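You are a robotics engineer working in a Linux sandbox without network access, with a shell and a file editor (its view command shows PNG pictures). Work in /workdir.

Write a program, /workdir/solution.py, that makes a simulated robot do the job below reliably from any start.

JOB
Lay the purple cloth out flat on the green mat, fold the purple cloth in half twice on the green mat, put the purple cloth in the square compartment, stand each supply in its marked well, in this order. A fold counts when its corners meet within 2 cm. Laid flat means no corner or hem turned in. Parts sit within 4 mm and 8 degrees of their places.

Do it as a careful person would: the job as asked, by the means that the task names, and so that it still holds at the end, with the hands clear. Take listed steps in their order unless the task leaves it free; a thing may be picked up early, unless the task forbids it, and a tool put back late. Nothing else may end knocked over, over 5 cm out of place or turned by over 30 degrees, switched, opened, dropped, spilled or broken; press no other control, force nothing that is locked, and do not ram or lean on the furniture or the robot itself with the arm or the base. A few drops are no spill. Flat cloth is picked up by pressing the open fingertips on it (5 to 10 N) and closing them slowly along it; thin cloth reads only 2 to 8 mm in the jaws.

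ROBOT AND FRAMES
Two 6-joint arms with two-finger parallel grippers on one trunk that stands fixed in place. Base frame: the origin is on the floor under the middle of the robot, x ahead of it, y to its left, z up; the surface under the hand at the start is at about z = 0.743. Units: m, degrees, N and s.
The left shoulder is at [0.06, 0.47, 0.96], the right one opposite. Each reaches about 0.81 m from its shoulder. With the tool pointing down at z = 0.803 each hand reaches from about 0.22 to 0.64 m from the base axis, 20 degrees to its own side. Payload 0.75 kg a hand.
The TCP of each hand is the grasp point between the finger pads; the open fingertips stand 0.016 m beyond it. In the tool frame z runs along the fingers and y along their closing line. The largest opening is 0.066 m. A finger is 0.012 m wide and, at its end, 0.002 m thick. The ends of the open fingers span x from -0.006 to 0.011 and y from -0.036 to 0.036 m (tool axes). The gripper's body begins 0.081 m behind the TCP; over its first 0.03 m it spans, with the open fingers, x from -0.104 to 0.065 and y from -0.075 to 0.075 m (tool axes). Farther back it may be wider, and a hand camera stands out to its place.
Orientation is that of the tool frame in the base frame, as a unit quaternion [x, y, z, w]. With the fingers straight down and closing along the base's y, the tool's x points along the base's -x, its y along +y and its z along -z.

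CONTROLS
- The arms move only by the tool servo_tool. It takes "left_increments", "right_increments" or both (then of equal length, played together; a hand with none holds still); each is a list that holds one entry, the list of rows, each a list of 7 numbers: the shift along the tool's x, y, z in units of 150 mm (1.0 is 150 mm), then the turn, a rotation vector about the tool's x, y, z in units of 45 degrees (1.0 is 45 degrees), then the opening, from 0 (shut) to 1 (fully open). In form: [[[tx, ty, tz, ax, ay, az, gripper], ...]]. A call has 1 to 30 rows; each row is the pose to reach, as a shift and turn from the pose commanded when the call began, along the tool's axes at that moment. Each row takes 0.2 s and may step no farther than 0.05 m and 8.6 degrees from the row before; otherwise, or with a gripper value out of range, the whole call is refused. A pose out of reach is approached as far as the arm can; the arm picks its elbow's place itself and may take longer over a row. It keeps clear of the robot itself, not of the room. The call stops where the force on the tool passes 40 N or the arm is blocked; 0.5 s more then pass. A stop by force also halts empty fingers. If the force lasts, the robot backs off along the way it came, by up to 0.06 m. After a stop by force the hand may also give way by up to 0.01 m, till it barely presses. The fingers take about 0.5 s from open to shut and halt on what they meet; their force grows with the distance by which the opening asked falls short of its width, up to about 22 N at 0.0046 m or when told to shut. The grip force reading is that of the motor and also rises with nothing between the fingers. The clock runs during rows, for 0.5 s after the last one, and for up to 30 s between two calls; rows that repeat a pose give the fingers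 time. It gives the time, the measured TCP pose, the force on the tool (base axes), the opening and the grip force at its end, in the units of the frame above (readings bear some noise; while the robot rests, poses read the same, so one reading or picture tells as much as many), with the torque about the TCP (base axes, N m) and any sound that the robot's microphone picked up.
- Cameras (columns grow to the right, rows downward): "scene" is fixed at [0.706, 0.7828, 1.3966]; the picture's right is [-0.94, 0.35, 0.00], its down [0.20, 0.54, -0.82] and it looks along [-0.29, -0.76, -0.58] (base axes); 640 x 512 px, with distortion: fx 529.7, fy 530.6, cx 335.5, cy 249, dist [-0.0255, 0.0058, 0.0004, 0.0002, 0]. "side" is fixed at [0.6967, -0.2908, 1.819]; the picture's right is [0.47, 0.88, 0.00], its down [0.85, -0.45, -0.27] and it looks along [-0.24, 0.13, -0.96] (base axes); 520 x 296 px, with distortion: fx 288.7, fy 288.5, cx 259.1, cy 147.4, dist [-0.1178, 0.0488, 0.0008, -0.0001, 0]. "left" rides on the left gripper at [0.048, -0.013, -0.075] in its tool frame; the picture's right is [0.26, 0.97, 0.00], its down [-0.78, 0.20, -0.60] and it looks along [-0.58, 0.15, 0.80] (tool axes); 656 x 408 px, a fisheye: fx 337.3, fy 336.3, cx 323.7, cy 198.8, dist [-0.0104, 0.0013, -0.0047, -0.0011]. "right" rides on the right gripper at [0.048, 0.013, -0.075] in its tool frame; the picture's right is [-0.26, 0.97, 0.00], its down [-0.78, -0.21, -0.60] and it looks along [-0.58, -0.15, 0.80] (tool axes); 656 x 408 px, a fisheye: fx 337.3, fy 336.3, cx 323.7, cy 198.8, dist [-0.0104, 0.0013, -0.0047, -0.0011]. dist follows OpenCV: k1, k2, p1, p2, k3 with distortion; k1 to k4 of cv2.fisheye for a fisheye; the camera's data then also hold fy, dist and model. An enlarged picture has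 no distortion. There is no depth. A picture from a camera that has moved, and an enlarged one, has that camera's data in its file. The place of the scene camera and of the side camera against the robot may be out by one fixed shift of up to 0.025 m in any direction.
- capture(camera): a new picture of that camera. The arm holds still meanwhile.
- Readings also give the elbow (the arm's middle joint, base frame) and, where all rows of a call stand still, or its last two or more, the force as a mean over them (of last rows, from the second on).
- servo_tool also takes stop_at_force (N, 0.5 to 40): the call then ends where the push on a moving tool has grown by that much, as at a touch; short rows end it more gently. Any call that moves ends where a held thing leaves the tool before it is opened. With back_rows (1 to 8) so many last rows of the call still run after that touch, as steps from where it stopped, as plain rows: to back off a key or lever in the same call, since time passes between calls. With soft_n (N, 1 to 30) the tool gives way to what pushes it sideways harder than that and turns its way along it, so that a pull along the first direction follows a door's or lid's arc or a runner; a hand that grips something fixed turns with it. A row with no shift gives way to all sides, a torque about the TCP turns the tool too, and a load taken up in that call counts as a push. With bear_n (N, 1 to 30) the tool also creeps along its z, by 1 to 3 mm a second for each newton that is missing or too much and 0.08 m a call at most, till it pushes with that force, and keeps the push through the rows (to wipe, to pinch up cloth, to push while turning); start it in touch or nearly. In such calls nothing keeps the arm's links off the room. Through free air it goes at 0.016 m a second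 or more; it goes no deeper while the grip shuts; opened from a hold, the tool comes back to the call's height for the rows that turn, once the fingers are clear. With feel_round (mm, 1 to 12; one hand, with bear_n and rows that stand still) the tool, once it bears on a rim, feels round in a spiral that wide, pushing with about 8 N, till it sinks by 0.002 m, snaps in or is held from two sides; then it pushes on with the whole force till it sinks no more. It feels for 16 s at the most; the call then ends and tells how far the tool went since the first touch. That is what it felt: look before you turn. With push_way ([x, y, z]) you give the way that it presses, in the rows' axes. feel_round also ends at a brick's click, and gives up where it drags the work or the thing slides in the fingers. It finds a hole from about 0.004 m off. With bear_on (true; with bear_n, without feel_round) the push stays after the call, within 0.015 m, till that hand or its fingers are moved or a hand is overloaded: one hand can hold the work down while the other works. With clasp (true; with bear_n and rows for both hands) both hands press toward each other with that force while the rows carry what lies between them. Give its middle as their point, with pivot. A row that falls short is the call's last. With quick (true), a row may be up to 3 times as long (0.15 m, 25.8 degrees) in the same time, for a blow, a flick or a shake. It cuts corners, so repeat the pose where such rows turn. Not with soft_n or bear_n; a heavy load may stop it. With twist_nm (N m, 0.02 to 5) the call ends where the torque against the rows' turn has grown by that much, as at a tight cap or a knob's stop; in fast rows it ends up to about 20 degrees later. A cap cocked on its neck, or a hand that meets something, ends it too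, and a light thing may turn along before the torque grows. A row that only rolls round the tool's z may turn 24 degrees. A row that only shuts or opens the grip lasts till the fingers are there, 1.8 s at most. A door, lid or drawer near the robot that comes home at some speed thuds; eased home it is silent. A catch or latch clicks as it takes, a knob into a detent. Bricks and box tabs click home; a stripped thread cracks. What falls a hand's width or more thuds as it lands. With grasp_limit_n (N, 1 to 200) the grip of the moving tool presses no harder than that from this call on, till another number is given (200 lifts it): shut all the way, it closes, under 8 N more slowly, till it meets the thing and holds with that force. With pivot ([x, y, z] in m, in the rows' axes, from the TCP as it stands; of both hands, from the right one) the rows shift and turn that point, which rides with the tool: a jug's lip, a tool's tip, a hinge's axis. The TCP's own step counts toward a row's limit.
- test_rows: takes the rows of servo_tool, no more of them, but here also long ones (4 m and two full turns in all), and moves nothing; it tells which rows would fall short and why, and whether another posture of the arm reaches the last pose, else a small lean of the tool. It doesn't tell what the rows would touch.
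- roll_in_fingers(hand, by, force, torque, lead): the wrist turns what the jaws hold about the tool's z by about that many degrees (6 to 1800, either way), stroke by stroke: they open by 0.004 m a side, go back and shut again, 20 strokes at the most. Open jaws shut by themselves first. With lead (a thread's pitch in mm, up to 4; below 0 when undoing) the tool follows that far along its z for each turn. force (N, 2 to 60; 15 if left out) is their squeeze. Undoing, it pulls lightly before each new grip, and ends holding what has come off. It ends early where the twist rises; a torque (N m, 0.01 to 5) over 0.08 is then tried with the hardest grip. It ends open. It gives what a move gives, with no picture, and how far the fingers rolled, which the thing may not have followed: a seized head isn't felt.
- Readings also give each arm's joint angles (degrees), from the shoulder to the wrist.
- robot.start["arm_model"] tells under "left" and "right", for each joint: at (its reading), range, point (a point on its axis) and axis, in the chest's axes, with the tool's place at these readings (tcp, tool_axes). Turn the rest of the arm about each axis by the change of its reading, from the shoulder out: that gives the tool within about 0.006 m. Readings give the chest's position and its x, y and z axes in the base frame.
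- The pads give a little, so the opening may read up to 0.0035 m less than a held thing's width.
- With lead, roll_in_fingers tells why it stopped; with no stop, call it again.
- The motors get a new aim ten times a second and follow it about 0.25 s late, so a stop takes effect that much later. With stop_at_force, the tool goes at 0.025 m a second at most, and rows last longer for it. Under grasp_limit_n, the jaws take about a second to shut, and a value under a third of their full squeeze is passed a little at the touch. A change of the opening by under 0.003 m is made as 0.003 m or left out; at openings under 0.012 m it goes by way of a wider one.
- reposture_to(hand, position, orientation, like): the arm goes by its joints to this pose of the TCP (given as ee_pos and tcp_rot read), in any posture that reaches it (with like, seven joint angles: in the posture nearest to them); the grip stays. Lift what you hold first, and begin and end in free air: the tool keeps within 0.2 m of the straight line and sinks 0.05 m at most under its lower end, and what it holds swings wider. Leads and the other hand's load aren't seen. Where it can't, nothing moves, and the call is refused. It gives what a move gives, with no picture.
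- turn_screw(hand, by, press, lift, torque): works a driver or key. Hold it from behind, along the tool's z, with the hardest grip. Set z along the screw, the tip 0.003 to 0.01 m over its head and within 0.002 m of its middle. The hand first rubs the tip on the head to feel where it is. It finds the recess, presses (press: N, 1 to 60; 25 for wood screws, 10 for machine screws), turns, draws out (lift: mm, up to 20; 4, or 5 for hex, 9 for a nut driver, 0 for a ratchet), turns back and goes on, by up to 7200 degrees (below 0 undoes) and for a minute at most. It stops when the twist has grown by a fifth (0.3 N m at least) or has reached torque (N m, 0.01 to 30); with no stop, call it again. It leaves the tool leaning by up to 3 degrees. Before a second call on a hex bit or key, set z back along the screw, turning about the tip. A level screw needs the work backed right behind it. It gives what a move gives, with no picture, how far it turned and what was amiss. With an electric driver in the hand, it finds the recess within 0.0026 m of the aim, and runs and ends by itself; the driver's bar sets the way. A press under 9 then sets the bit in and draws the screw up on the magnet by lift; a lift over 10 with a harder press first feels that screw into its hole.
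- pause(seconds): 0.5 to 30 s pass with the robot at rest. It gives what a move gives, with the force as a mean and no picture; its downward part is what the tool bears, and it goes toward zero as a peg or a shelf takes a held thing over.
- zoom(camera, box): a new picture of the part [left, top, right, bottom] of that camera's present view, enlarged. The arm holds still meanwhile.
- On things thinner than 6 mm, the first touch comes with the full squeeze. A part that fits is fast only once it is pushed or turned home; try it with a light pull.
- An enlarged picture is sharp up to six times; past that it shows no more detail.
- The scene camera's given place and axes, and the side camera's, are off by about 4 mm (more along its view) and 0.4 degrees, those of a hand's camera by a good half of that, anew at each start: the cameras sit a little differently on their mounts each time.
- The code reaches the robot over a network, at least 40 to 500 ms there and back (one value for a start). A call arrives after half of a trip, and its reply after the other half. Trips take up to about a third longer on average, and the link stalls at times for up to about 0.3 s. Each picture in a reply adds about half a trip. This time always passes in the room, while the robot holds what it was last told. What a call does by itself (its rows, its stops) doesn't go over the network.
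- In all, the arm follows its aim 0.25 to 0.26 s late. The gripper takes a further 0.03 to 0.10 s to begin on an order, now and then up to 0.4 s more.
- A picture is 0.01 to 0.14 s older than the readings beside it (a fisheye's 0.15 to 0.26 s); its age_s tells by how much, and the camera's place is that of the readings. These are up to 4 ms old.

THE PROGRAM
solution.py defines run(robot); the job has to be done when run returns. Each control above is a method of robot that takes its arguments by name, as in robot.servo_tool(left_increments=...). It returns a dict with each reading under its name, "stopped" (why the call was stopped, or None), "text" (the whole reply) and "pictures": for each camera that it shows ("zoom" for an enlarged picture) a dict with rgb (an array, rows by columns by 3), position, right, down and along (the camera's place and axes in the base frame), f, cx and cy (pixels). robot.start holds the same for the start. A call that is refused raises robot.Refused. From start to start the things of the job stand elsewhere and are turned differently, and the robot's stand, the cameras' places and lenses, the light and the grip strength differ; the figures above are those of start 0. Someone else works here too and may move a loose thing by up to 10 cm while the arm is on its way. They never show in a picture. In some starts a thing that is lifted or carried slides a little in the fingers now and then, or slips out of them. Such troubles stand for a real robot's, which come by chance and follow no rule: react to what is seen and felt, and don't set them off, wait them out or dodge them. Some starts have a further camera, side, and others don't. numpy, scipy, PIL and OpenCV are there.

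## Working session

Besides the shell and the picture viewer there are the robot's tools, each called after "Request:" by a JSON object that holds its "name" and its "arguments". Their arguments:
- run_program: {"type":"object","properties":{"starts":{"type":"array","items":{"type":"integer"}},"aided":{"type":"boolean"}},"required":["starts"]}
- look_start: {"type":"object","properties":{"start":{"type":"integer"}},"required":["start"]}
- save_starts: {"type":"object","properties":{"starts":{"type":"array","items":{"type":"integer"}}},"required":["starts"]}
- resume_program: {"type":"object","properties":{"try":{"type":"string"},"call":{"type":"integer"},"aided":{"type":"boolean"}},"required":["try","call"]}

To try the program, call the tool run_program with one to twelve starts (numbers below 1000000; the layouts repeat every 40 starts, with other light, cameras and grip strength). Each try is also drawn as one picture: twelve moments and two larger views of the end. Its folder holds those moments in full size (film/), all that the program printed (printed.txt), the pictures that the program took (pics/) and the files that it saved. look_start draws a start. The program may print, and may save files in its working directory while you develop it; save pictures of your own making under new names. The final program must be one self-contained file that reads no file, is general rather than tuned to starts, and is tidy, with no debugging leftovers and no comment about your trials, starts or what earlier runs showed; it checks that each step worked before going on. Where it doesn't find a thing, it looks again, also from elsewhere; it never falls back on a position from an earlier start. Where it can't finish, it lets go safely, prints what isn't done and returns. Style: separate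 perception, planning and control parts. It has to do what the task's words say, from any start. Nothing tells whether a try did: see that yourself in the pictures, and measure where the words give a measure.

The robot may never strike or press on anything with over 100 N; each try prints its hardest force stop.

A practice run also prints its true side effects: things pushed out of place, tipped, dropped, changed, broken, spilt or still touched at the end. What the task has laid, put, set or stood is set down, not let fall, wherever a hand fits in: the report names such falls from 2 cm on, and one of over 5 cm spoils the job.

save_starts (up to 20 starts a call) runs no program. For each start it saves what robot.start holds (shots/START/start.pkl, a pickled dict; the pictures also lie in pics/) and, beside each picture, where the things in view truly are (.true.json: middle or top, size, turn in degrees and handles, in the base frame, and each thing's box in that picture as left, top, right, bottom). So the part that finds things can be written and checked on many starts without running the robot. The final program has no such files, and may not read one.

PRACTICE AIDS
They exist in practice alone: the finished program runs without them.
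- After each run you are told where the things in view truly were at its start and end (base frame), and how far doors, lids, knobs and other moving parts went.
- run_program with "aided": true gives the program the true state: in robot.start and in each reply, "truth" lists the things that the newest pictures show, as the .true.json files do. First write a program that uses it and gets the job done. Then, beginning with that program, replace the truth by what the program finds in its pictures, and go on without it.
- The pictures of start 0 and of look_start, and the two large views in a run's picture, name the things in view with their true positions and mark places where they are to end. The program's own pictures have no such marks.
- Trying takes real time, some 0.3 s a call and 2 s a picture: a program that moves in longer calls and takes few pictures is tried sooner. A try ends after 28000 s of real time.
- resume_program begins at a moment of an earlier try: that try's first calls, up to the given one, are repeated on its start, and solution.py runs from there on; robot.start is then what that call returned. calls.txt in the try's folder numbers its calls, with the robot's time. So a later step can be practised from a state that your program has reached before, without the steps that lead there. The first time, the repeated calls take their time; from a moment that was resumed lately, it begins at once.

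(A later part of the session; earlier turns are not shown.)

```bash
cd /workdir/dev; cat src/10_geometry.py src/20_view.py src/30_cloth_view.py
```

```text
import itertools
import math

import cv2
import numpy as np
from scipy import ndimage
from scipy.spatial.transform import Rotation

# ======================================================================================
# Geometry
# ======================================================================================

HANDS = ("left", "right")
SIDE = {"left": 1.0, "right": -1.0}
UP = np.array([0.0, 0.0, 1.0])

MAT_Z = 0.743
TABLE_Z = MAT_Z - 0.003
MAT_HALF = np.array([0.20, 0.22])
MAT_CELL = 0.02


class Setback(Exception):
    """A step cannot be completed."""


def unit(v):
    v = np.asarray(v, float)
    return v / (np.linalg.norm(v, axis=-1, keepdims=True) + 1e-12)


def length(v):
    return np.linalg.norm(v, axis=-1)


def at_height(xy, z):
    xy = np.asarray(xy, float)[..., :2]
    return np.concatenate([xy, np.full(xy.shape[:-1] + (1,), z)], -1)


def heading(degrees):
    a = np.radians(degrees)
    return np.stack([np.cos(a), np.sin(a), np.zeros_like(a)], -1)


def bearing(v):
    return math.degrees(math.atan2(v[1], v[0]))


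def wrap(degrees, period=360.0):
    return (degrees + period / 2) % period - period / 2


def across(v):
    """Plane vectors turned a quarter turn anticlockwise."""
    return np.stack([-v[..., 1], v[..., 0]], -1)


def turn(vector):
    return Rotation.from_rotvec(vector).as_matrix()


def turn_vector(matrix):
    return Rotation.from_matrix(matrix).as_rotvec()


def pose(position, axes=None):
    t = np.eye(4)
    t[:3, 3] = position
    if axes is not None:
        t[:3, :3] = axes
    return t


def carry(t, points):
    return np.asarray(points) @ t[:3, :3].T + t[:3, 3]


def shifted(t, shift):
    return pose(t[:3, 3] + shift, t[:3, :3])


def nudge(twist, pivot):
    """The motion that turns by twist[3:] about the pivot and shifts by twist[:3]."""
    r = turn(twist[3:])
    return pose(pivot + twist[:3] - r @ pivot, r)


def twist_between(start, end):
    return np.concatenate([end[:3, 3] - start[:3, 3], turn_vector(end[:3, :3] @ start[:3, :3].T)])


def tool_axes(yaw=0.0, tilt=0.0, toward=None):
    """Fingers down, the camera facing `yaw`, the tips then swung by `tilt` toward a bearing."""
    down = turn(UP * math.radians(yaw)) @ np.diag([-1.0, 1.0, -1.0])
    way = heading(yaw if toward is None else toward)
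    return turn(np.cross(way, UP) * math.radians(tilt)) @ down


def yaw_and_lean(axes):
    """Inverse of tool_axes: the yaw, and the tilt as a level vector in degrees."""
    fingers = axes[:, 2]
    tilt = math.atan2(length(fingers[:2]), -fingers[2])
    way = unit(at_height(fingers, 0.0))
    down = turn(-np.cross(way, UP) * tilt) @ axes
    return bearing(-down[:, 0]), way * math.degrees(tilt)


def box_corners(centre, half):
    return np.asarray(centre)[:2] + np.array([[-1, -1], [1, -1], [1, 1], [-1, 1]]) * half


def robust_fit(residuals, prior, scales, start=None):
    """Gauss-Newton with Cauchy weights and a zero-mean prior (an information matrix).

    Returns the estimate, the information that the data gave, and the residuals.
    """
    x = np.zeros(len(prior)) if start is None else np.array(start, float)
    information = np.zeros_like(prior)
    for scale in scales:
        r = residuals(x)
        slope = np.stack([(residuals(x + e * 1e-6) - r) / 1e-6 for e in np.eye(len(x))], 1)
        step = np.zeros_like(x)
        for _ in range(6):
            weighted = slope.T / (1 + ((r + slope @ step) / scale) ** 2)
            information = weighted @ slope
            step = -np.linalg.solve(information + prior, weighted @ r + prior @ x)
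        x = x + step
    return x, information, residuals(x)


def twist_prior(shift, degrees):
    return np.diag(np.repeat([shift, math.radians(degrees)], 3) ** -2.0)
# ======================================================================================
# Perception: pictures
# ======================================================================================

MAT_COLOUR = np.array([69.0, 110.0, 88.0])


def blur(image, sigma):
    return cv2.GaussianBlur(np.asarray(image, np.float32), (0, 0), sigma)


def disc(radius):
    size = 2 * max(int(round(radius)), 1) + 1
    return cv2.getStructuringElement(cv2.MORPH_ELLIPSE, (size, size))


def morph(mask, operation, radius):
    return cv2.morphologyEx(mask.astype(np.uint8), operation, disc(radius)) > 0


def outlines(mask):
    found = cv2.findContours(mask.astype(np.uint8), cv2.RETR_EXTERNAL, cv2.CHAIN_APPROX_NONE)[0]
    return [c[:, 0].astype(float) for c in sorted(found, key=cv2.contourArea, reverse=True)]


def sample(image, pixels, outside=None):
    """Bilinear values of a one-channel image; beyond its border `outside`, or the nearest value."""
    return ndimage.map_coordinates(np.asarray(image, np.float32), [pixels[..., 1], pixels[..., 0]], order=1,
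                                   mode="nearest" if outside is None else "constant", cval=outside or 0.0)


def snap(image, pixels, normals, reach):
    """Slide pixels along their normals to where the image rises most; also gives that rise per pixel."""
    steps = np.arange(-reach - 1, reach + 1.01, 0.25)
    profile = sample(image, pixels[:, None] + steps[None, :, None] * normals[:, None])
    rise = 4 * ndimage.gaussian_filter1d(profile, 3, axis=1, order=1, mode="nearest")
    best = rise[:, 4:-4].argmax(1) + 4
    before, peak, after = (rise[np.arange(len(best)), best + k] for k in (-1, 0, 1))
    fine = np.clip((after - before) / np.maximum(4 * peak - 2 * before - 2 * after, 1e-9), -1, 1)
    return pixels + normals * (steps[best] + 0.25 * fine)[:, None], peak


class View:
    """A picture with its lens and the camera's pose in the table frame, as given and as corrected."""

    def __init__(self, picture, frame):
        self.rgb = np.asarray(picture["rgb"], np.float32)
        self.size = np.array(self.rgb.shape[1::-1])
        u, _, vt = np.linalg.svd(np.column_stack([picture["right"], picture["down"], picture["along"]]))
        self.nominal = frame @ pose(picture["position"], u @ vt)
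        self.pose = self.nominal
        self.focal = np.array([picture["f"], picture.get("fy", picture["f"])], float)
        self.centre = np.array([picture["cx"], picture["cy"]], float)
        self.fisheye = picture.get("model") == "fisheye"
        self.dist = np.asarray(picture.get("dist", np.zeros(5)), float)

    @property
    def eye(self):
        return self.pose[:3, 3]

    def project(self, points):
        c = (np.asarray(points, float) - self.eye) @ self.pose[:3, :3]
        if self.fisheye:
            r = length(c[..., :2]) + 1e-12
            angle = np.arctan2(r, c[..., 2])
            bend = np.polyval([*self.dist[::-1], 1.0], np.minimum(angle, 1.35) ** 2)
            xy = c[..., :2] * (angle * bend / r)[..., None]
        else:
            x, y = (c[..., k] / np.maximum(c[..., 2], 1e-3) for k in (0, 1))
            k1, k2, p1, p2, k3 = self.dist
            s = np.minimum(x * x + y * y, 2.0)
            bend = np.polyval([k3, k2, k1, 1.0], s)
            xy = np.stack([x * bend + 2 * p1 * x * y + p2 * (s + 2 * x * x),
                           y * bend + 2 * p2 * x * y + p1 * (s + 2 * y * y)], -1)
        return xy * self.focal + self.centre

    def rays(self, pixels):
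        pixels = np.asarray(pixels, float)
        if pixels.size == 0:
            return np.zeros((0, 3))
        lens = np.diag([*self.focal, 1.0])
        lens[:2, 2] = self.centre
        straighten = cv2.fisheye.undistortPoints if self.fisheye else cv2.undistortPoints
        xy = straighten(pixels.reshape(-1, 1, 2).copy(), lens, self.dist).reshape(pixels.shape)
        return unit(at_height(xy, 1.0)) @ self.pose[:3, :3].T

    def on_plane(self, pixels, z):
        return meet_plane(self.eye, self.rays(pixels), z)

    def shows(self, pixels, margin=2):
        return np.all((pixels >= margin) & (pixels <= self.size - 1 - margin), -1)

    def pixel_size(self, point):
        return length(np.asarray(point) - self.eye) / self.focal[0]

    def from_above(self, image, points, outside=0):
        """The image's values at a grid of points in the room."""
        pixels = self.project(points).astype(np.float32)
        return cv2.remap(np.asarray(image, np.float32), pixels[..., 0], pixels[..., 1], cv2.INTER_LINEAR,
                         borderValue=outside)

    def tints(self, sigma=0.8):
        """Log ratios of red and of blue to green, and the brightest channel."""
        smooth = blur(self.rgb, sigma) + 3
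        return np.log(smooth[..., 0] / smooth[..., 1]), np.log(smooth[..., 2] / smooth[..., 1]), smooth.max(-1)


def meet_plane(eye, rays, z):
    return eye + rays * ((z - eye[2]) / np.minimum(rays[..., 2], -0.02))[..., None]


class Grid:
    """A level raster over the table; its columns run along x and its rows along y."""

    def __init__(self, centre, half, step):
        self.low = np.asarray(centre, float)[:2] - half
        self.step = step
        count = np.broadcast_to(np.round(2 * np.asarray(half) / step).astype(int) + 1, 2)
        self.xy = self.place(np.stack(np.meshgrid(np.arange(count[0]), np.arange(count[1])), -1))

    def place(self, cells):
        return self.low + np.asarray(cells) * self.step

    def cell(self, xy):
        return (np.asarray(xy)[..., :2] - self.low) / self.step


# ======================================================================================
# Perception: the mat and the fingers as calibration targets
# ======================================================================================

# The fingertips' middle in the tool frame, and the edges of a finger that its camera sees in outline.
TIP = np.array([0.0033, 0.0, 0.017])
FINGER_EDGES = np.array([[[0.0110, 0.0098, 0.0017], [0.0087, 0.0034, 0.0143]],
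                         [[0.0068, 0.0000, 0.0170], [-0.0002, 0.0000, 0.0170]],
                         [[-0.0024, 0.0002, 0.0148], [-0.0060, 0.0012, 0.0043]]])


def mat_mask(view):
    red, blue, bright = view.tints()
    green = (red < -0.2) & (blue < -0.08) & (blue > red - 0.12)
    if green.any():
        green &= bright > 0.4 * np.percentile(bright[green], 70)
    return morph(morph(green, cv2.MORPH_OPEN, 1), cv2.MORPH_CLOSE, 2)


def colour_gain(view):
    """Channel gains that give the mat its usual colour, or None without enough mat in view."""
    inner = morph(mat_mask(view), cv2.MORPH_ERODE, 3)
    return (MAT_COLOUR / np.median(view.rgb[inner], 0)).astype(np.float32) if inner.sum() > 1000 else None


def find_mat(view):
    """The mat's middle and yaw as this camera has them, or None."""
    grid = Grid([0.5, 0.0], np.array([0.45, 0.6]), 0.002)
    seen = view.from_above(mat_mask(view), at_height(grid.xy, MAT_Z)) > 0.5
    for outline in outlines(morph(seen, cv2.MORPH_OPEN, 3))[:1]:
        centre, size, yaw = cv2.minAreaRect(outline.astype(np.float32))
        if np.abs(np.sort(size) * grid.step - 2 * MAT_HALF).max() < 0.04:
            return at_height(grid.place(centre), MAT_Z), wrap(yaw, 90.0)
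    return None


def mat_border(view, mask):
    """Pixels where the mat ends and the table begins."""
    pixels = np.vstack([np.zeros((0, 2))] + [c[::2] for c in outlines(mask) if len(c) > 40])
    down, right = np.gradient(blur(mask, 2))
    out = -unit(np.stack([sample(right, pixels), sample(down, pixels)], -1))
    red, blue, _ = view.tints()
    level = blur(view.rgb[..., 0], 0.6)
    beyond = pixels + 5 * out
    wood = ((sample(level, beyond) > 1.4 * sample(level, pixels - 4 * out))
            & (sample(red, beyond) > 0.03) & (sample(blue, beyond) < -0.18))
    return snap(level, pixels[wood], out[wood], 3)[0]


def mat_lines(view, mask):
    """Pixels on the crests of the mat's grid lines."""
    level = np.log(view.rgb.sum(-1) + 10)
    dx, dy, xx, yy, xy = (ndimage.gaussian_filter(level, 1.2, order=o, truncate=6)
                          for o in ((0, 1), (1, 0), (0, 2), (2, 0), (1, 1)))
    bend = (xx + yy) / 2 - np.hypot((xx - yy) / 2, xy)
    angle = 0.5 * np.arctan2(-2 * xy, yy - xx)
    normal = np.stack([np.cos(angle), np.sin(angle)], -1)
    offset = -(dx * normal[..., 0] + dy * normal[..., 1]) / np.minimum(bend, -1e-9)
    crest = morph(mask, cv2.MORPH_ERODE, 6) & (np.abs(offset) < 0.55)
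    if crest.any():
        crest &= bend < min(-0.008, 0.5 * np.percentile(bend[crest], 5))
    pixels = np.argwhere(crest)[:, ::-1] + normal[crest] * offset[crest][:, None]
    return pixels[::len(pixels) // 1000 + 1]


def sight_on_mat(view, mat, pivot, prior, use_grid=True):
    """The twist about `pivot` that makes the camera agree with the mat, and its information; or None."""
    mask = mat_mask(view)

    def hits(rays, twist):
        move = nudge(twist, pivot)
        return (meet_plane(carry(move, view.eye), rays @ move[:3, :3].T, MAT_Z) - mat)[:, :2]

    def usable(pixels, coarsest):
        rays = view.rays(pixels)
        grain = (view.eye[2] - MAT_Z) / np.minimum(rays[:, 2], -0.02) ** 2 / view.focal[0]
        return rays[grain < coarsest], grain[grain < coarsest]

    border, border_grain = usable(mat_border(view, mask), 0.005)
    lines, line_grain = usable(mat_lines(view, mask), 0.0016)
    if len(border) < 40:
        return None

    def off_border(twist):
        return (np.abs(hits(border, twist)) - MAT_HALF).max(1) / border_grain

    def off_lines(twist):
        d = wrap(hits(lines, twist), MAT_CELL)
        return np.where(np.abs(d[:, 0]) < np.abs(d[:, 1]), d[:, 0], d[:, 1]) / line_grain

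    def off_both(twist):
        return np.concatenate([0.5 * off_border(twist), off_lines(twist)])

    twist, information, _ = robust_fit(lambda t: 0.3 * off_border(t), prior, (12, 6, 3, 1, 0.5, 0.3))
    if use_grid and len(lines) > 150:
        fine, fine_information, _ = robust_fit(off_both, prior, (4, 2, 1, 0.7, 0.7), twist)
        if np.median(np.abs(off_lines(fine))) < 0.7 and np.percentile(np.abs(off_border(fine)), 85) < 2.5:
            return fine, fine_information
    return (twist, information * 0.1) if np.median(np.abs(off_border(twist))) < 1.0 else None


def camera_seat(shots):
    """How far a hand's camera sits off its nominal place, from (view, tool pose, opening) shots."""
    along = np.linspace(0, 1, 8)[:, None]
    points = np.vstack([a + (b - a) * along for a, b in FINGER_EDGES])
    ways = np.repeat(unit(FINGER_EDGES[:, 1] - FINGER_EDGES[:, 0]), len(along), 0)
    seat = np.zeros(3)
    for reach in (20, 10, 5, 3):
        marks = []
        for (view, tool, opening), side in itertools.product(shots, (-1, 1)):
            mirror = np.array([1, side, 1])
            edge = (points + [0, opening / 2, 0]) * mirror
            pixels = view.project(carry(tool, edge - seat))
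            normals = side * across(unit(view.project(carry(tool, edge - seat + 0.001 * ways * mirror)) - pixels))
            found, rise = snap(np.minimum(view.rgb[..., 1], 130), pixels, normals, reach)
            good = rise > 6
            marks.append((view, tool, edge[good], found[good], normals[good]))

        def misfit(shift):
            return np.concatenate([((v.project(carry(t, e - shift)) - q) * n).sum(1) for v, t, e, q, n in marks])

        seat = robust_fit(misfit, np.eye(3) / 0.003 ** 2, (reach / 3, reach / 6), seat)[0]
    return seat
# ======================================================================================
# Perception: the cloth
# ======================================================================================

CLOTH_SIDE = 0.33
OUTLINE_STEP = 0.002


def cloth_masks(view):
    """Where a picture shows the cloth, and where a dark part of the robot hides the table."""
    red, blue, bright = view.tints()
    purple = morph((blue > 0.28) & (red > -0.05) & (red < blue + 0.1), cv2.MORPH_OPEN, 1)
    petal = (bright > 95) & (blue > -0.08) & (red > -0.15) & (red < 0.45)
    leaf = (red < 0.02) & (blue < red - 0.25)
    grain = (view.eye[2] - MAT_Z) / view.focal[0]
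    cloth = purple | (petal & (ndimage.distance_transform_edt(~purple) * grain < 0.010))
    cloth = morph(cloth | (leaf & morph(cloth, cv2.MORPH_CLOSE, min(0.008 / grain, 20))), cv2.MORPH_CLOSE, 2)
    red, blue, bright = view.tints(1.5)
    dark = ~cloth & (red > -0.15) & (bright < np.where(blue > -0.22, 110, 55))
    return cloth, morph(morph(dark, cv2.MORPH_OPEN, 3), cv2.MORPH_DILATE, 4)


def evenly_spaced(loop, step):
    closed = np.vstack([loop, loop[:1]])
    run = np.append(0.0, np.cumsum(length(np.diff(closed, axis=0))))
    marks = np.arange(0.0, run[-1], step)
    return np.column_stack([np.interp(marks, run, closed[:, k]) for k in (0, 1)])


class Silhouette:
    """The cloth's shape from above, each part taken from the steepest view that shows it."""

    def __init__(self, views, centre, half=0.32, z=MAT_Z + 0.002):
        self.grid = Grid(centre, half, 0.001)
        points = at_height(self.grid.xy, z)
        vote = np.zeros(points.shape[:2])
        for view in views:
            cloth, hidden = cloth_masks(view)
            says = view.from_above(np.where(hidden, 0.0, 2.0 * cloth - 1), points)
            vote += says * unit(view.eye - points)[..., 2] ** 6
        self.known = vote != 0
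        loops = outlines(morph(morph(vote > 0, cv2.MORPH_CLOSE, 4), cv2.MORPH_OPEN, 1))
        self.mask = np.zeros(vote.shape, np.uint8)
        cv2.fillPoly(self.mask, [loop.astype(np.int32) for loop in loops[:1]], 1)
        self.area = self.mask.sum() * self.grid.step ** 2
        self.found = self.area > 0.002
        if self.found:
            self.centre = self.grid.xy[self.mask > 0].mean(0)
            loop = ndimage.gaussian_filter1d(self.grid.place(loops[0][::-1]), 1.0, axis=0, mode="wrap")
            self.outline = evenly_spaced(loop, OUTLINE_STEP)
            self.depths = (ndimage.distance_transform_edt(self.mask)
                           - ndimage.distance_transform_edt(1 - self.mask)) * self.grid.step

    def depth(self, xy):
        """How far inside the outline the points lie."""
        return sample(self.depths, self.grid.cell(np.atleast_2d(xy)))

    def entry(self, xy, inward):
        """Where a line through the point enters the cloth."""
        line = xy + np.arange(-0.04, 0.16, 0.001)[:, None] * inward
        return line[(self.depth(line) > 0).argmax()]

    def along(self, index, distance=0.0):
        """The outline's point at that distance anticlockwise from the given one."""
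        return self.outline[(index + int(round(distance / OUTLINE_STEP))) % len(self.outline)]

    def angles(self, scale):
        """The inner angle at each point of the outline, in degrees."""
        every = np.arange(len(self.outline))
        ahead, behind = (self.along(every, d) - self.outline for d in (scale, -scale))
        return np.degrees(np.arctan2((across(ahead) * behind).sum(1), (ahead * behind).sum(1))) % 360

    def tips(self):
        """Indices of the outline's pointed places."""
        angles = (self.angles(0.016) + self.angles(0.036)) / 2
        return np.flatnonzero((angles == ndimage.minimum_filter1d(angles, 21, mode="wrap")) & (angles < 150))

    def stretch(self, first, last):
        """The outline from one index anticlockwise to another."""
        return self.along(first + np.arange((last - first) % len(self.outline) + 1))

    def quadrangle(self):
        """The corners, anticlockwise, of four straight edges fitted to the outline."""
        corners = cv2.boxPoints(cv2.minAreaRect((self.outline * 1000).astype(np.float32))).astype(float) / 1000
        for _ in range(2):
            inward = across(unit(np.roll(corners, -1, 0) - corners))
            nearest = ((self.outline[:, None] - corners) * inward).sum(-1).argmin(1)
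            if np.bincount(nearest, minlength=4).min() < 8:
                break
            lines = np.array([cv2.fitLine(self.outline[nearest == k] * 1000, cv2.DIST_HUBER, 1.0, 0.01, 0.001)[:, 0]
                              for k in range(4)], float)
            normals = across(lines[:, :2])
            if np.abs((normals * inward).sum(1)).min() < 0.95:
                break
            offsets = (normals * lines[:, 2:]).sum(1) / 1000
            corners = np.array([np.linalg.solve(normals[[k - 1, k]], offsets[[k - 1, k]]) for k in range(4)])
        return corners

    def faults(self):
        """For each corner of the quadrangle and each edge after it: how far the outline strays from it."""
        corners = self.quadrangle()
        edges = [np.abs(self.depth(np.linspace(corners[k], corners[(k + 1) % 4], 40)[4:-4])).max() for k in range(4)]
        return length(self.outline[:, None] - corners).min(0), np.array(edges)
```

```bash
cd /workdir/dev; cat src/40_arm.py src/50_cloth_plan.py src/70_calibrate.py; cat off.py vm.py seq2.py res.sh lg.sh build.sh
```

```text
# ======================================================================================
# Planning: the arms' kinematics and reach
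# ======================================================================================

FULL_OPENING = 0.066
LOWEST_ELBOW = math.radians(12.5)

# Spheres that cover the gripper: the centre from the fingertips in tool axes, and the radius.
HAND_SPHERES = np.array([[0.0, 0.0, -0.035, 0.028], [0.0, 0.035, -0.075, 0.025], [0.0, -0.035, -0.075, 0.025],
                         [0.0, 0.05, -0.125, 0.035], [0.0, -0.05, -0.125, 0.035], [-0.08, 0.0, -0.125, 0.035],
                         [0.04, 0.0, -0.11, 0.03], [0.0, 0.0, -0.165, 0.045], [0.0, 0.0, -0.215, 0.04]])


class Arm:
    """One arm's geometry, and a learnt model of how its true pose differs from its readings."""

    def __init__(self, model, chest):
        points = carry(chest, np.array(model["point"]))
        self.shoulder = points[1]
        self.upper = length(points[3] - points[1])
        self.fore = length(points[5] - points[3])
        self.hand = length(carry(chest, np.array(model["tcp"])) - points[5])
        self.reach = self.upper + self.fore - 0.014
        self.tip = pose(TIP)
        self.information = np.eye(18)
        self.error = np.zeros(18)

    def jacobian(self, tool):
        """The tool's twist per radian of each joint, in the elbow-up posture."""
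        wrist = tool[:3, 3] - self.hand * tool[:3, 2]
        out = wrist - self.shoulder
        span = min(length(out), self.upper + self.fore - 0.004)
        hinge = unit(np.cross(UP, out))
        rise = math.acos((span ** 2 + self.upper ** 2 - self.fore ** 2) / (2 * span * self.upper))
        elbow = self.shoulder + turn(-hinge * rise) @ unit(out) * self.upper
        forearm = unit(wrist - elbow)
        axes = np.array([UP, hinge, hinge, forearm, unit(np.cross(forearm, tool[:3, 2])), tool[:3, 2]])
        pivots = np.array([self.shoulder, self.shoulder, elbow, wrist, wrist, wrist])
        return np.vstack([np.cross(axes, tool[:3, 3] - pivots).T, axes.T])

    def error_basis(self, tool):
        """Twists from one standard deviation of each joint offset, tool offset and base offset."""
        zero, one, axes = np.zeros((3, 3)), np.eye(3), tool[:3, :3]
        lever = np.cross(one, tool[:3, 3] - self.shoulder).T
        return np.hstack([self.jacobian(tool) * [0.01, 0.01, 0.015, 0.04, 0.03, 0.04],
                          np.vstack([axes, zero]) * 0.005, np.vstack([zero, axes]) * 0.01,
                          np.vstack([one, zero]) * 0.02, np.vstack([lever, one]) * 0.015])

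    def correction(self, reading):
        return nudge(self.error_basis(reading) @ self.error, reading[:3, 3])

    def certainty(self, reading):
        basis = self.error_basis(reading)
        spread = basis @ np.linalg.solve(self.information, basis.T)
        return np.linalg.inv(spread + np.linalg.inv(twist_prior(0.001, 0.2)))

    def learn(self, reading, twist, information):
        """Take in a sighting that found the corrected pose still off by `twist`."""
        basis = self.error_basis(reading)
        total = twist_between(reading, nudge(twist, reading[:3, 3]) @ self.correction(reading) @ reading)
        noise = np.linalg.inv(information + twist_prior(0.1, 20)) + np.linalg.inv(twist_prior(0.00025, 0.06))
        weighted = basis.T @ np.linalg.inv(noise)
        self.information += weighted @ basis
        self.error += np.linalg.solve(self.information, weighted @ (total - basis @ self.error))

    def tips_at(self, reading):
        return self.correction(reading) @ reading @ self.tip

    def reading_for(self, tips):
        tool = tips @ np.linalg.inv(self.tip)
        reading = tool
        for _ in range(3):
            reading = np.linalg.inv(self.correction(reading)) @ tool
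        return reading

    def azimuth(self, point):
        return bearing(np.asarray(point)[:2] - self.shoulder[:2])

    def wrist(self, tips):
        """Where the joint readings have the wrist at this fingertip pose."""
        return carry(self.reading_for(tips), [0.0, 0.0, -self.hand])

    def slack(self, wrists):
        """How much farther out the wrist could be, given the arm's length and the shoulder's range."""
        out = wrists - self.shoulder
        r, z = length(out[..., :2]), out[..., 2]
        from_elbow = np.hypot(r - self.upper * math.cos(LOWEST_ELBOW), z - self.upper * math.sin(LOWEST_ELBOW))
        low = z < r * math.tan(LOWEST_ELBOW)
        return np.minimum(self.reach - np.hypot(r, z), np.where(low, self.fore - from_elbow, 1.0))

    def within_reach(self, tips, toward=None, most=80.0):
        """The pose with its tips swung toward a bearing just as far as the reach demands; or None."""
        point, wrist = tips[:3, 3], self.wrist(tips)
        if self.slack(wrist) >= -0.002:
            return tips
        hinge = np.cross(heading(self.azimuth(point) if toward is None else toward), UP)
        swings = turn(np.radians(np.arange(0.0, most + 0.1, 0.5))[:, None] * hinge)
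        backs = swings @ tips[:3, 2] * -(self.hand + TIP[2])
        best = 0
        for _ in range(2):
            best = np.minimum(self.slack(wrist + backs - backs[best]), 0.0).argmax()
            swung = pose(point, swings[best] @ tips[:3, :3])
            wrist = self.wrist(swung)
        return swung if self.slack(wrist) >= -0.002 else None

    def reaching(self, point, yaw=None, least_tilt=0.0):
        """A fingertip pose in free air, at the point or else as near to it as the arm gets."""
        outward = self.azimuth(point)
        axes = tool_axes(outward if yaw is None else yaw, least_tilt, outward)
        most = np.interp(point[2] - MAT_Z, [0.0, 0.12], [42.0, 68.0]) - least_tilt
        for short in np.arange(0.0, 0.5, 0.005):
            found = self.within_reach(pose(point - short * heading(outward), axes), most=max(most, 0.0))
            if found is not None:
                return found
        raise Setback("a place is out of reach")

    def sweep(self, start, end, count):
        """Poses on the straight way between two, within reach and with the wrist rolling within its range."""
        ends = []
        for t in (start, end):
            yaw, lean = yaw_and_lean(t[:3, :3])
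            outward = self.azimuth(t[:3, 3])
            ends.append(np.array([*t[:3, 3], outward + wrap(yaw - outward), *lean[:2]]))
        way = [pose(v[:3], tool_axes(v[3], length(v[4:]), bearing(v[4:]))) for v in np.linspace(*ends, count + 1)[1:]]
        swung = [self.within_reach(t, most=30.0) for t in way[:-1]]
        return [t if s is None else s for t, s in zip(way, swung)] + [end]

    def spheres(self, tips):
        """Spheres that cover the gripper and the forearm."""
        wrist = carry(tips, HAND_SPHERES[-1, :3])
        back = unit(0.3 * UP - heading(self.azimuth(wrist)))
        centres = np.vstack([carry(tips, HAND_SPHERES[:, :3]), wrist + np.outer([0.06, 0.12, 0.18, 0.24], back)])
        return centres, np.append(HAND_SPHERES[:, 3], [0.04] * 4)

    def room_from_platform(self, tips):
        """The gripper's distance from the platform that carries the arms."""
        beyond = carry(self.reading_for(tips) @ self.tip, HAND_SPHERES[:, :3]) - self.shoulder - [0.11, 0.0, -0.125]
        return (length(np.maximum(beyond[:, ::2], 0.0)) - HAND_SPHERES[:, 3]).min()


def room_between(arms, poses):
    (a, a_radii), (b, b_radii) = (arms[h].spheres(poses[h]) for h in HANDS)
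    return (length(a[:, None] - b) - a_radii[:, None] - b_radii).min()
# ======================================================================================
# Planning: holds on the cloth and the ways to lay it
# ======================================================================================
# A hold is a dict from hand to fingertip pose.

PINCH_OPENING = 0.044
HAND_ROOM = 0.02
PLATFORM_ROOM = 0.03
HANG_RANGE = (0.22, 0.72)


def work_centre(mat):
    """The place on the mat for the open cloth that both arms reach best."""
    return np.array([np.clip(0.46, mat[0] - 0.025, mat[0] + 0.025), mat[1] + 0.01, MAT_Z])


def middle_of(hold):
    return np.mean([tips[:3, 3] for tips in hold.values()], 0)


def line_of(hold):
    """From the right hand's fingertips to the left hand's."""
    return at_height(hold["left"][:3, 3] - hold["right"][:3, 3], 0.0)


def moved(hold, shift):
    return {h: shifted(tips, shift) for h, tips in hold.items()}


def widened(hold, extra):
    return {h: shifted(tips, SIDE[h] * unit(line_of(hold)) * extra / 2) for h, tips in hold.items()}


def reachable(arms, hold):
    """The poses in free air, each swung outward if the reach demands it."""
    swung = {h: arms[h].within_reach(tips, most=70.0) for h, tips in hold.items()}
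    return {h: arms[h].reaching(tips[:3, 3], yaw_and_lean(tips[:3, :3])[0]) if swung[h] is None else swung[h]
            for h, tips in hold.items()}


def level_pose(arm, point, yaw, least_tilt=0.0):
    """A pose with both fingertips at the point's height that the arm reaches, clear of its platform; or None."""
    outward = arm.azimuth(point)
    for tilt in np.arange(least_tilt, 42.1, 8.0):
        tips = pose(point, tool_axes(yaw, tilt, wrap(yaw, 180.0)))
        tips = arm.within_reach(tips, outward + wrap(yaw - outward, 180.0), 42.0 - tilt)
        if tips is None or arm.room_from_platform(tips) > PLATFORM_ROOM:
            return tips
        tips = pose(point, tool_axes(yaw, -tilt, wrap(yaw, 180.0)))
        if arm.slack(arm.wrist(tips)) > 0 and arm.room_from_platform(tips) > PLATFORM_ROOM:
            return tips
    return None


def closing_along(arm, point, way, least_tilt=0.0):
    """A level pose whose jaws close as nearly along `way` as the arm allows; or None."""
    outward = arm.azimuth(point)
    for skew in (0, 8, -8, 16, -16, 24, -24, 34, -34, 45, -45):
        tips = level_pose(arm, point, outward + wrap(bearing(way) + 90 + skew - outward, 180.0), least_tilt)
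        if tips is not None:
            return tips
    return None


def pinch_options(arm, shape, spot, closing, bite):
    """(cost, pose) for pinches as near to the spot as gets enough cloth between the jaws, best first.

    `closing` is the bearing along which the jaws should rather close, and `bite` the mean distance
    from the outline of the cloth between them.
    """
    places = Grid(spot, 0.05, 0.002).xy.reshape(-1, 2)
    options = []
    for yaw in closing + np.arange(0.0, 360.0, 15.0):
        roll = abs(wrap(yaw - arm.azimuth(spot)))
        if roll > 115:
            continue
        jaws = np.outer(np.linspace(-0.5, 0.5, 11), heading(yaw + 90)[:2]) * PINCH_OPENING
        caught = np.clip(shape.depth(places[:, None] + jaws), 0.0, 1.5 * bite).mean(1)
        centre = places[(length(places - spot) + 30 * np.maximum(bite - caught, 0.0)).argmin()]
        tips = level_pose(arm, at_height(centre, MAT_Z), yaw)
        if tips is not None:
            tilt = length(yaw_and_lean(tips[:3, :3])[1])
            options.append((abs(wrap(yaw + 90 - closing, 180.0)) / 60 + (tilt / 35) ** 2 + roll / 400, tips))
    return sorted(options, key=lambda option: option[0])


def single_hold(arms, shape, spot, bite, hands=HANDS):
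    """The better hand's pinch at a spot; or None."""
    options = [(cost, h, tips) for h in hands
               for cost, tips in pinch_options(arms[h], shape, spot, bearing(shape.centre - spot) + 90, bite)[:1]]
    if not options:
        return None
    _, hand, tips = min(options, key=lambda option: option[0] - 2 * SIDE[option[1]] * spot[1])
    return {hand: tips}


def double_hold(arms, shape, spots, bite):
    """Pinches at two spots, closing across the line between them, with the hands clear of each other; or None."""
    spots = sorted(spots, key=lambda spot: -spot[1])
    closing = bearing(spots[0] - spots[1]) + 90
    options = [pinch_options(arms[h], shape, spot, closing, bite) for h, spot in zip(HANDS, spots)]
    for pair in sorted(itertools.product(*options), key=lambda pair: pair[0][0] + pair[1][0]):
        hold = {h: tips for h, (_, tips) in zip(HANDS, pair)}
        if room_between(arms, hold) > HAND_ROOM + 0.01:
            return hold
    return None


def likely_hems(shape):
    """(log odds, spots) that two pointed places of the outline are the ends of one hem, the likeliest first."""
    angles, found = shape.angles(0.016), []
    for pair in itertools.combinations(shape.tips(), 2):
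        spots = shape.outline[list(pair)]
        chord, normal = length(spots[1] - spots[0]) / CLOTH_SIDE, across(unit(spots[1] - spots[0]))
        bulge = min(np.abs((shape.stretch(*ends) - spots[0]) @ normal).max() for ends in (pair, pair[::-1]))
        blunt = np.maximum(angles[list(pair)] - 95, 0).sum()
        found.append((24 * abs((shape.centre - spots[0]) @ normal) - 5 * bulge - 0.038 * blunt - 0.7
                      - 4 * max(0.93 - chord, 0) - 28 * max(chord - 1.02, 0.5 - chord, 0), spots))
    return sorted(found, key=lambda hem: -hem[0])


def farthest_pair(shape):
    """Indices of the outline's two points farthest apart, the one nearer to the robot first."""
    apart = length(shape.outline[:, None] - shape.outline)
    return sorted(np.unravel_index(apart.argmax(), apart.shape), key=lambda k: shape.outline[k, 0])


def squared_up(arms, hold, middle, share=1.0):
    """The hold moved to a new middle, and turned by that share toward lying along y."""
    line, poses = line_of(hold), {}
    swing = share * wrap(90 - bearing(line))
    for h, tips in hold.items():
        point = middle + SIDE[h] * heading(bearing(line) + swing) * length(line) / 2
        outward = arms[h].azimuth(point)
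        roll = wrap(yaw_and_lean(tips[:3, :3])[0] - outward) + swing
        poses[h] = pose(point, tool_axes(np.clip(outward + np.clip(roll, -100, 100), -110, 110)))
    return poses


def draping(end, way, drop, run):
    """Holds that draw cloth, hanging `drop` long, over the table along `way` and down to the end poses."""
    knee = 0.82 * drop
    return [moved(end, UP * height - way * back)
            for back, height in ((run, drop + 0.025), (run - 0.02, drop), (min(knee + 0.02, run - 0.05), knee),
                                 (0.04, 0.035), (0.0, 0.0))]
# ======================================================================================
# Control: calibration on the mat
# ======================================================================================

# Fingertip poses for sighting the mat: ahead of its middle, outward, up, yaw toward the inside, tilt.
SIGHTING_POSES = ((-0.10, 0.17, 0.20, 25, 0), (-0.10, 0.15, 0.09, 10, 0), (0.06, 0.17, 0.09, 85, 0),
                  (0.02, 0.13, 0.06, 50, 30), (-0.09, 0.17, 0.07, 75, 10))


def parking_pose(rig, hand):
    arm = rig.arms[hand]
    return pose(at_height(arm.shoulder + 0.30 * heading(8 * SIDE[hand]), MAT_Z + 0.26), tool_axes())


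def park(rig, hands=HANDS):
    """Raise the hands and swing them out of the fixed cameras' view of the mat."""
    stops = {}
    for h in hands:
        raised = at_height(rig.place(h), max(rig.place(h)[2], MAT_Z + 0.13))
        yaw, lean = yaw_and_lean(rig.tips(h)[:3, :3])
        stops[h] = [rig.arms[h].reaching(raised, yaw, length(lean)), parking_pose(rig, h)]
    rig.go(stops)
    for h in rig.adrift.intersection(hands):
        rig.reposture(h, parking_pose(rig, h))


def locate_mat(rig):
    """Fix the table frame on the mat and correct the fixed cameras; gives the mat's middle."""
    for camera in rig.fixed * 2:
        found = find_mat(rig.look(camera))
        if found:
            break
    else:
        raise Setback("the green mat was not found")
    mat, yaw = found
    rig.set_frame(nudge(np.array([0, 0, 0, 0, 0, -math.radians(yaw)]), mat))
    for camera in rig.fixed:
        view = rig.look_at(camera, at_height(box_corners(mat, MAT_HALF + 0.03), MAT_Z))
        sighting = sight_on_mat(view, mat, view.eye, twist_prior(0.03, 1.0))
        if sighting:
            rig.camera_fix[camera] = nudge(sighting[0], view.eye)
    return mat


def refine_arm(arm, view, reading, mat, use_grid=True):
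    """Let the mat in a hand's picture refine that arm's model; False if the mat was not made out."""
    view.pose = arm.correction(reading) @ view.nominal
    sighting = sight_on_mat(view, mat, reading[:3, 3], arm.certainty(reading), use_grid)
    if sighting:
        arm.learn(reading, *sighting)
        view.pose = arm.correction(reading) @ view.nominal
    return bool(sighting)


def calibrate_arms(rig, mat):
    """Sight the mat's border from several postures, then its grid, then the hand's own fingers."""
    shots = {h: [] for h in HANDS}
    for count, (ahead, outward, up, yaw, tilt) in enumerate(SIGHTING_POSES * 2):
        if count >= len(SIGHTING_POSES) and min(map(len, shots.values())) >= 4:
            break
        rig.go({h: [rig.arms[h].reaching(mat + [ahead, outward * SIDE[h], up], -yaw * SIDE[h], tilt)] for h in HANDS},
               opening=(0.06, 0.04)[count % 2], rest=True)
        for h in HANDS:
            view = rig.look(h)
            if refine_arm(rig.arms[h], view, rig.reading(h), mat, use_grid=False):
                shots[h].append((view, rig.reading(h), rig.gap(h)))
    for h, arm in rig.arms.items():
        if sum(refine_arm(arm, view, reading, mat) for view, reading, _ in shots[h]) < 2:
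            raise Setback(f"the {h} hand's camera could not make out the mat")
        for view, reading, _ in shots[h]:  #D
            view.pose = arm.correction(reading) @ view.nominal  #D
            q = sight_on_mat(view, mat, reading[:3, 3], arm.certainty(reading))  #D
            if q is None or length(q[0][:3]) > 0.0006: say("CAL", h, q and q[0] * [1000, 1000, 1000, 57, 57, 57])  #D
        for view, _, _ in shots[h]:
            view.pose = view.nominal
        arm.tip = pose(TIP - camera_seat(shots[h]))
        say("seat", h, (TIP - arm.tip[:3, 3]) * 1000, "droop", np.degrees(rig.droop[h]).round(2))  #D
"""Offline helpers."""
import pickle,glob,sys,cv2,numpy as np
from lib import *
from vm import vm
np.set_printoptions(suppress=True,precision=4,linewidth=200)
def load(f):
    d=pickle.load(open(f,'rb')); v=View(d['picture'],d['frame']); v.pose=d['pose']
    if d['gain'] is not None: v.rgb=v.rgb*d['gain']
    v.d=d; v.mat=d['mat']; v.name=f.split('runs/')[-1].replace('.pkl','').replace('/v/',' ').replace('_start',':'); return v
def tru(v,p): return np.array(p)-np.array(v.d['truth']['green mat']['top'])+v.mat
def corners(v): return tru(v,v.d['truth']['purple cloth']['own_corners'])
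def bgr(im): return np.ascontiguousarray(np.clip(im,0,255).astype(np.uint8)[...,::-1])
def above(v,g,z=MAT_Z): return bgr(v.from_above(v.rgb,at_height(g.xy,z)))
def files(p): return sorted(glob.glob('/workdir/runs/'+p))
import pickle,glob,sys,cv2,numpy as np
def vm(files,cols,w,h,out='/workdir/pics/m.png'):
    tiles=[]
    for f in files:
        if isinstance(f,str):
            im=np.asarray(pickle.load(open(f,'rb'))['picture']['rgb']).astype(np.uint8)[...,::-1] if f.endswith('pkl') else cv2.imread(f); name=f.split('runs/')[-1].replace('.pkl','').replace('/v/',' ')
        else: name,im=f
        s=min(w/im.shape[1],h/im.shape[0]); im=cv2.resize(np.ascontiguousarray(im),None,fx=s,fy=s,interpolation=cv2.INTER_AREA if s<1 else cv2.INTER_CUBIC)
        t=np.zeros((h,w,3),np.uint8); t[:im.shape[0],:im.shape[1]]=im[:h,:w]; cv2.putText(t,name,(3,14),0,0.45,(0,255,255),1); tiles.append(t)
    while len(tiles)%cols: tiles.append(np.zeros((h,w,3),np.uint8))
    cv2.imwrite(out,np.vstack([np.hstack(tiles[i:i+cols]) for i in range(0,len(tiles),cols)]))
if __name__=='__main__': vm(sys.argv[4:],*map(int,sys.argv[1:4]))
import sys,glob,cv2,re; sys.path.insert(0,'/workdir/dev')
from vm import vm
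run,cols,size=sys.argv[1],int(sys.argv[2]),int(sys.argv[3]); pat=sys.argv[4]; out=[]
ds=sorted(glob.glob(f'/workdir/runs/{run}_start*'),key=lambda d:int(re.findall(r'start(\d+)',d)[0]))
for d in ds:
    n=re.findall(r'start(\d+)',d)[0]
    if sys.argv[5:] and n not in sys.argv[5:]: continue
    out+=[(n+' '+f.split('/d_')[-1][:-4],cv2.imread(f)) for f in sorted(glob.glob(d+'/d_*.png')) if re.search(pat,f.split('/')[-1])]
vm(out,cols,size,int(size*min(1,max(i.shape[0]/i.shape[1] for _,i in out))))
#!/bin/bash
# res.sh RUN REGEX [width]
for d in $(ls -d /workdir/runs/$1_start* | sort -V); do grep -E "$2" $d/log.txt | sed -E "s/^\[#([0-9]+) [^]]*\] (RES )?/${d##*start}:\1 /; s/, /,/g; s/ +/ /g"; done | cut -c1-${3:-170}
#!/bin/bash
# lg.sh RUN START FROM TO
awk -v a=$3 -v b=$4 '{n=substr($1,3)+0} n>=a && n<=b' /workdir/runs/$1_start$2*/log.txt 2>/dev/null >/dev/null
awk -v a=$3 -v b=$4 '{n=substr($1,3)+0} n>=a && n<=b' $(ls -d /workdir/runs/$1_start$2 /workdir/runs/$1_start$2_* 2>/dev/null | head -1)/log.txt | sed -E 's/ r[0-9]+\]/]/; s/\(the readings are from after the stop\)//; s/; the commanded pose is now the measured one//; s/the force on the tool passed its limit at/F/; s/REPLY servo_tool//; s/corners\(mm, mat\)//' | cut -c1-${5:-170}
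#!/bin/bash
# build.sh [experiment.py] : development build with harness;  build.sh final : plain program
cd /workdir/dev
python3 - "$@" <<'P'
import sys,glob
s="\n\n\n".join(open(f).read().strip("\n") for f in sorted(glob.glob('src/*.py')))+"\n"
open('lib.py','w').write(s+"\ndef say(*a): print(*a)\ndef report(*a): pass\n")
if sys.argv[1:]==['final']:
    s="".join(l for l in s.splitlines(True) if not l.rstrip().endswith('#D'))
else:
    s+=open('harness.py').read()+"".join(open(f).read() for f in sys.argv[1:])
compile(s,'solution.py','exec'); open('../solution.py','w').write(s)
P
```

```bash
cd /workdir/dev; cat ../runs/016_start9/log.txt | cut -c1-200; python3 seq2.py 016 6 320 "_[ABC]_"
```

```text
[#0 190s r407] RESUME /workdir/runs/015_start9/log.pkl
[#2 192s r409] CHECKPOINT resumed
[#3 192s r410] F1 open 0.51 corners(mm, mat) [[-146, -140, 1], [-145, -135, 3], [11, 162, 8], [11, 154, 5]]
[#7 199s r421] touch {'l': [-0.9, -0.3, 2.2]} [array([ 2.2, -2.3,  1.4])]
[#9 201s r428]   force {'l': [-1.2, 0.3, 1.2]} [array([-4.9,  4.9,  5.1])] level [-4.2]
[#10 201s r430] RES A press 0.0378 tip [1, 0, 1] F [ 7. -2.  5.] c [[14, -3, 2], [17, -9, 7]]
[#10 201s r430] RES tilt 0.0
[#12 202s r436] RES A 28 0.0288 tip [0, 2, 1] F [ 8. -2.  3.] c [[12, -6, 2], [16, -12, 7]]
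[#14 204s r441] RES A 19 0.0189 tip [0, 5, 2] F [ 4. -2.  4.] c [[12, -3, 2], [15, -4, 14]]
[#16 205s r446] RES A 12 0.0112 tip [0, 10, 2] F [ 7. -2.  3.] c [[12, 6, 7], [12, 3, 22]]
[#18 207s r452] RES A shut 0.0022 tip [-2, 14, 5] F [ 8. -3.  2.] c [[8, 13, 11], [5, 13, 29]]
[#20 208s r459] RES A up 0.0022 tip [0, 14, 38] F [-0. -0. -3.] c [[9, 13, 44], [6, 12, 62]]
[#28 222s r484] touch {'r': [0.4, 0.5, 1.5]} [array([ 0.6, -0.3, 14.3])]
[#29 223s r487]   force {'r': [0.3, 0.5, 1.5]} [array([-1.3, -1.3, 10.5])] level [3.5]
[#30 223s r489] RES B press 0.056 tip [0, 1, 1] F [-1. -2. 10.] c [[-16, -15, 1], [-18, -9, 2]]
[#30 223s r489] RES tilt 0.0
[#32 224s r496] RES B 42 0.0397 tip [0, 5, 1] F [-1. -5.  5.] c [[-15, -15, 1], [-17, -11, 2]]
[#34 226s r505] RES B 28 0.0282 tip [1, 12, 1] F [-1. -6.  5.] c [[-14, -2, 3], [-15, -1, 12]]
[#36 228s r511] RES B 12 0.0118 tip [1, 20, 2] F [-1. -5.  6.] c [[-14, 14, 3], [-15, 13, 12]]
[#38 230s r519] RES B shut 0.0086 tip [1, 24, 2] F [ 1. -4.  3.] c [[-14, 20, 4], [-15, 17, 14]]
[#40 231s r526] RES B up 0.0074 tip [0, 24, 38] F [ 1. -1. -4.] c [[-14, 21, 41], [-16, 19, 49]]
[#47 244s r541] touch {'l': [-0.0, -0.3, 2.8]} [array([ 2.4, -4.1,  3.5])]
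[#49 246s r545]   force {'l': [0.1, -0.5, 2.3]} [array([ 7.3, -9.4, 11.9])] level [-0.5]
[#50 246s r547] RES C press 0.0502 tip [0, 0, 2] F [11. -5. 12.] c [[-20, -159, 1], [-23, -158, 7]]
[#50 246s r547] RES tilt 1.9999999999426923
[#52 248s r554] RES C 37 0.0378 tip [-1, -1, 2] F [ 7. -3. 11.] c [[-26, -155, 1], [-28, -153, 6]]
[#54 249s r558] RES C 25 0.025 tip [-1, -1, 2] F [ 8. -3. 11.] c [[-31, -151, 1], [-33, -148, 6]]
[#56 251s r564] RES C 12 0.0125 tip [-1, -1, 2] F [ 6. -2. 11.] c [[-36, -143, 1], [-38, -140, 6]]
[#58 253s r570] RES C shut 0.0086 tip [-2, -1, 3] F [-11.   7.   4.] c [[-36, -143, 1], [-39, -138, 8]]
[#60 254s r577] RES C up 0.0083 tip [-5, 1, 29] F [-2. -0. -3.] c [[-38, -143, 1], [-43, -132, 11]]
[#65 262s r594] end open 0.47 corners(mm, mat) [[-155, -113, 1], [-154, -103, 10], [-43, 141, 8], [-27, 145, 5]]
[#65 262s r594] END
```

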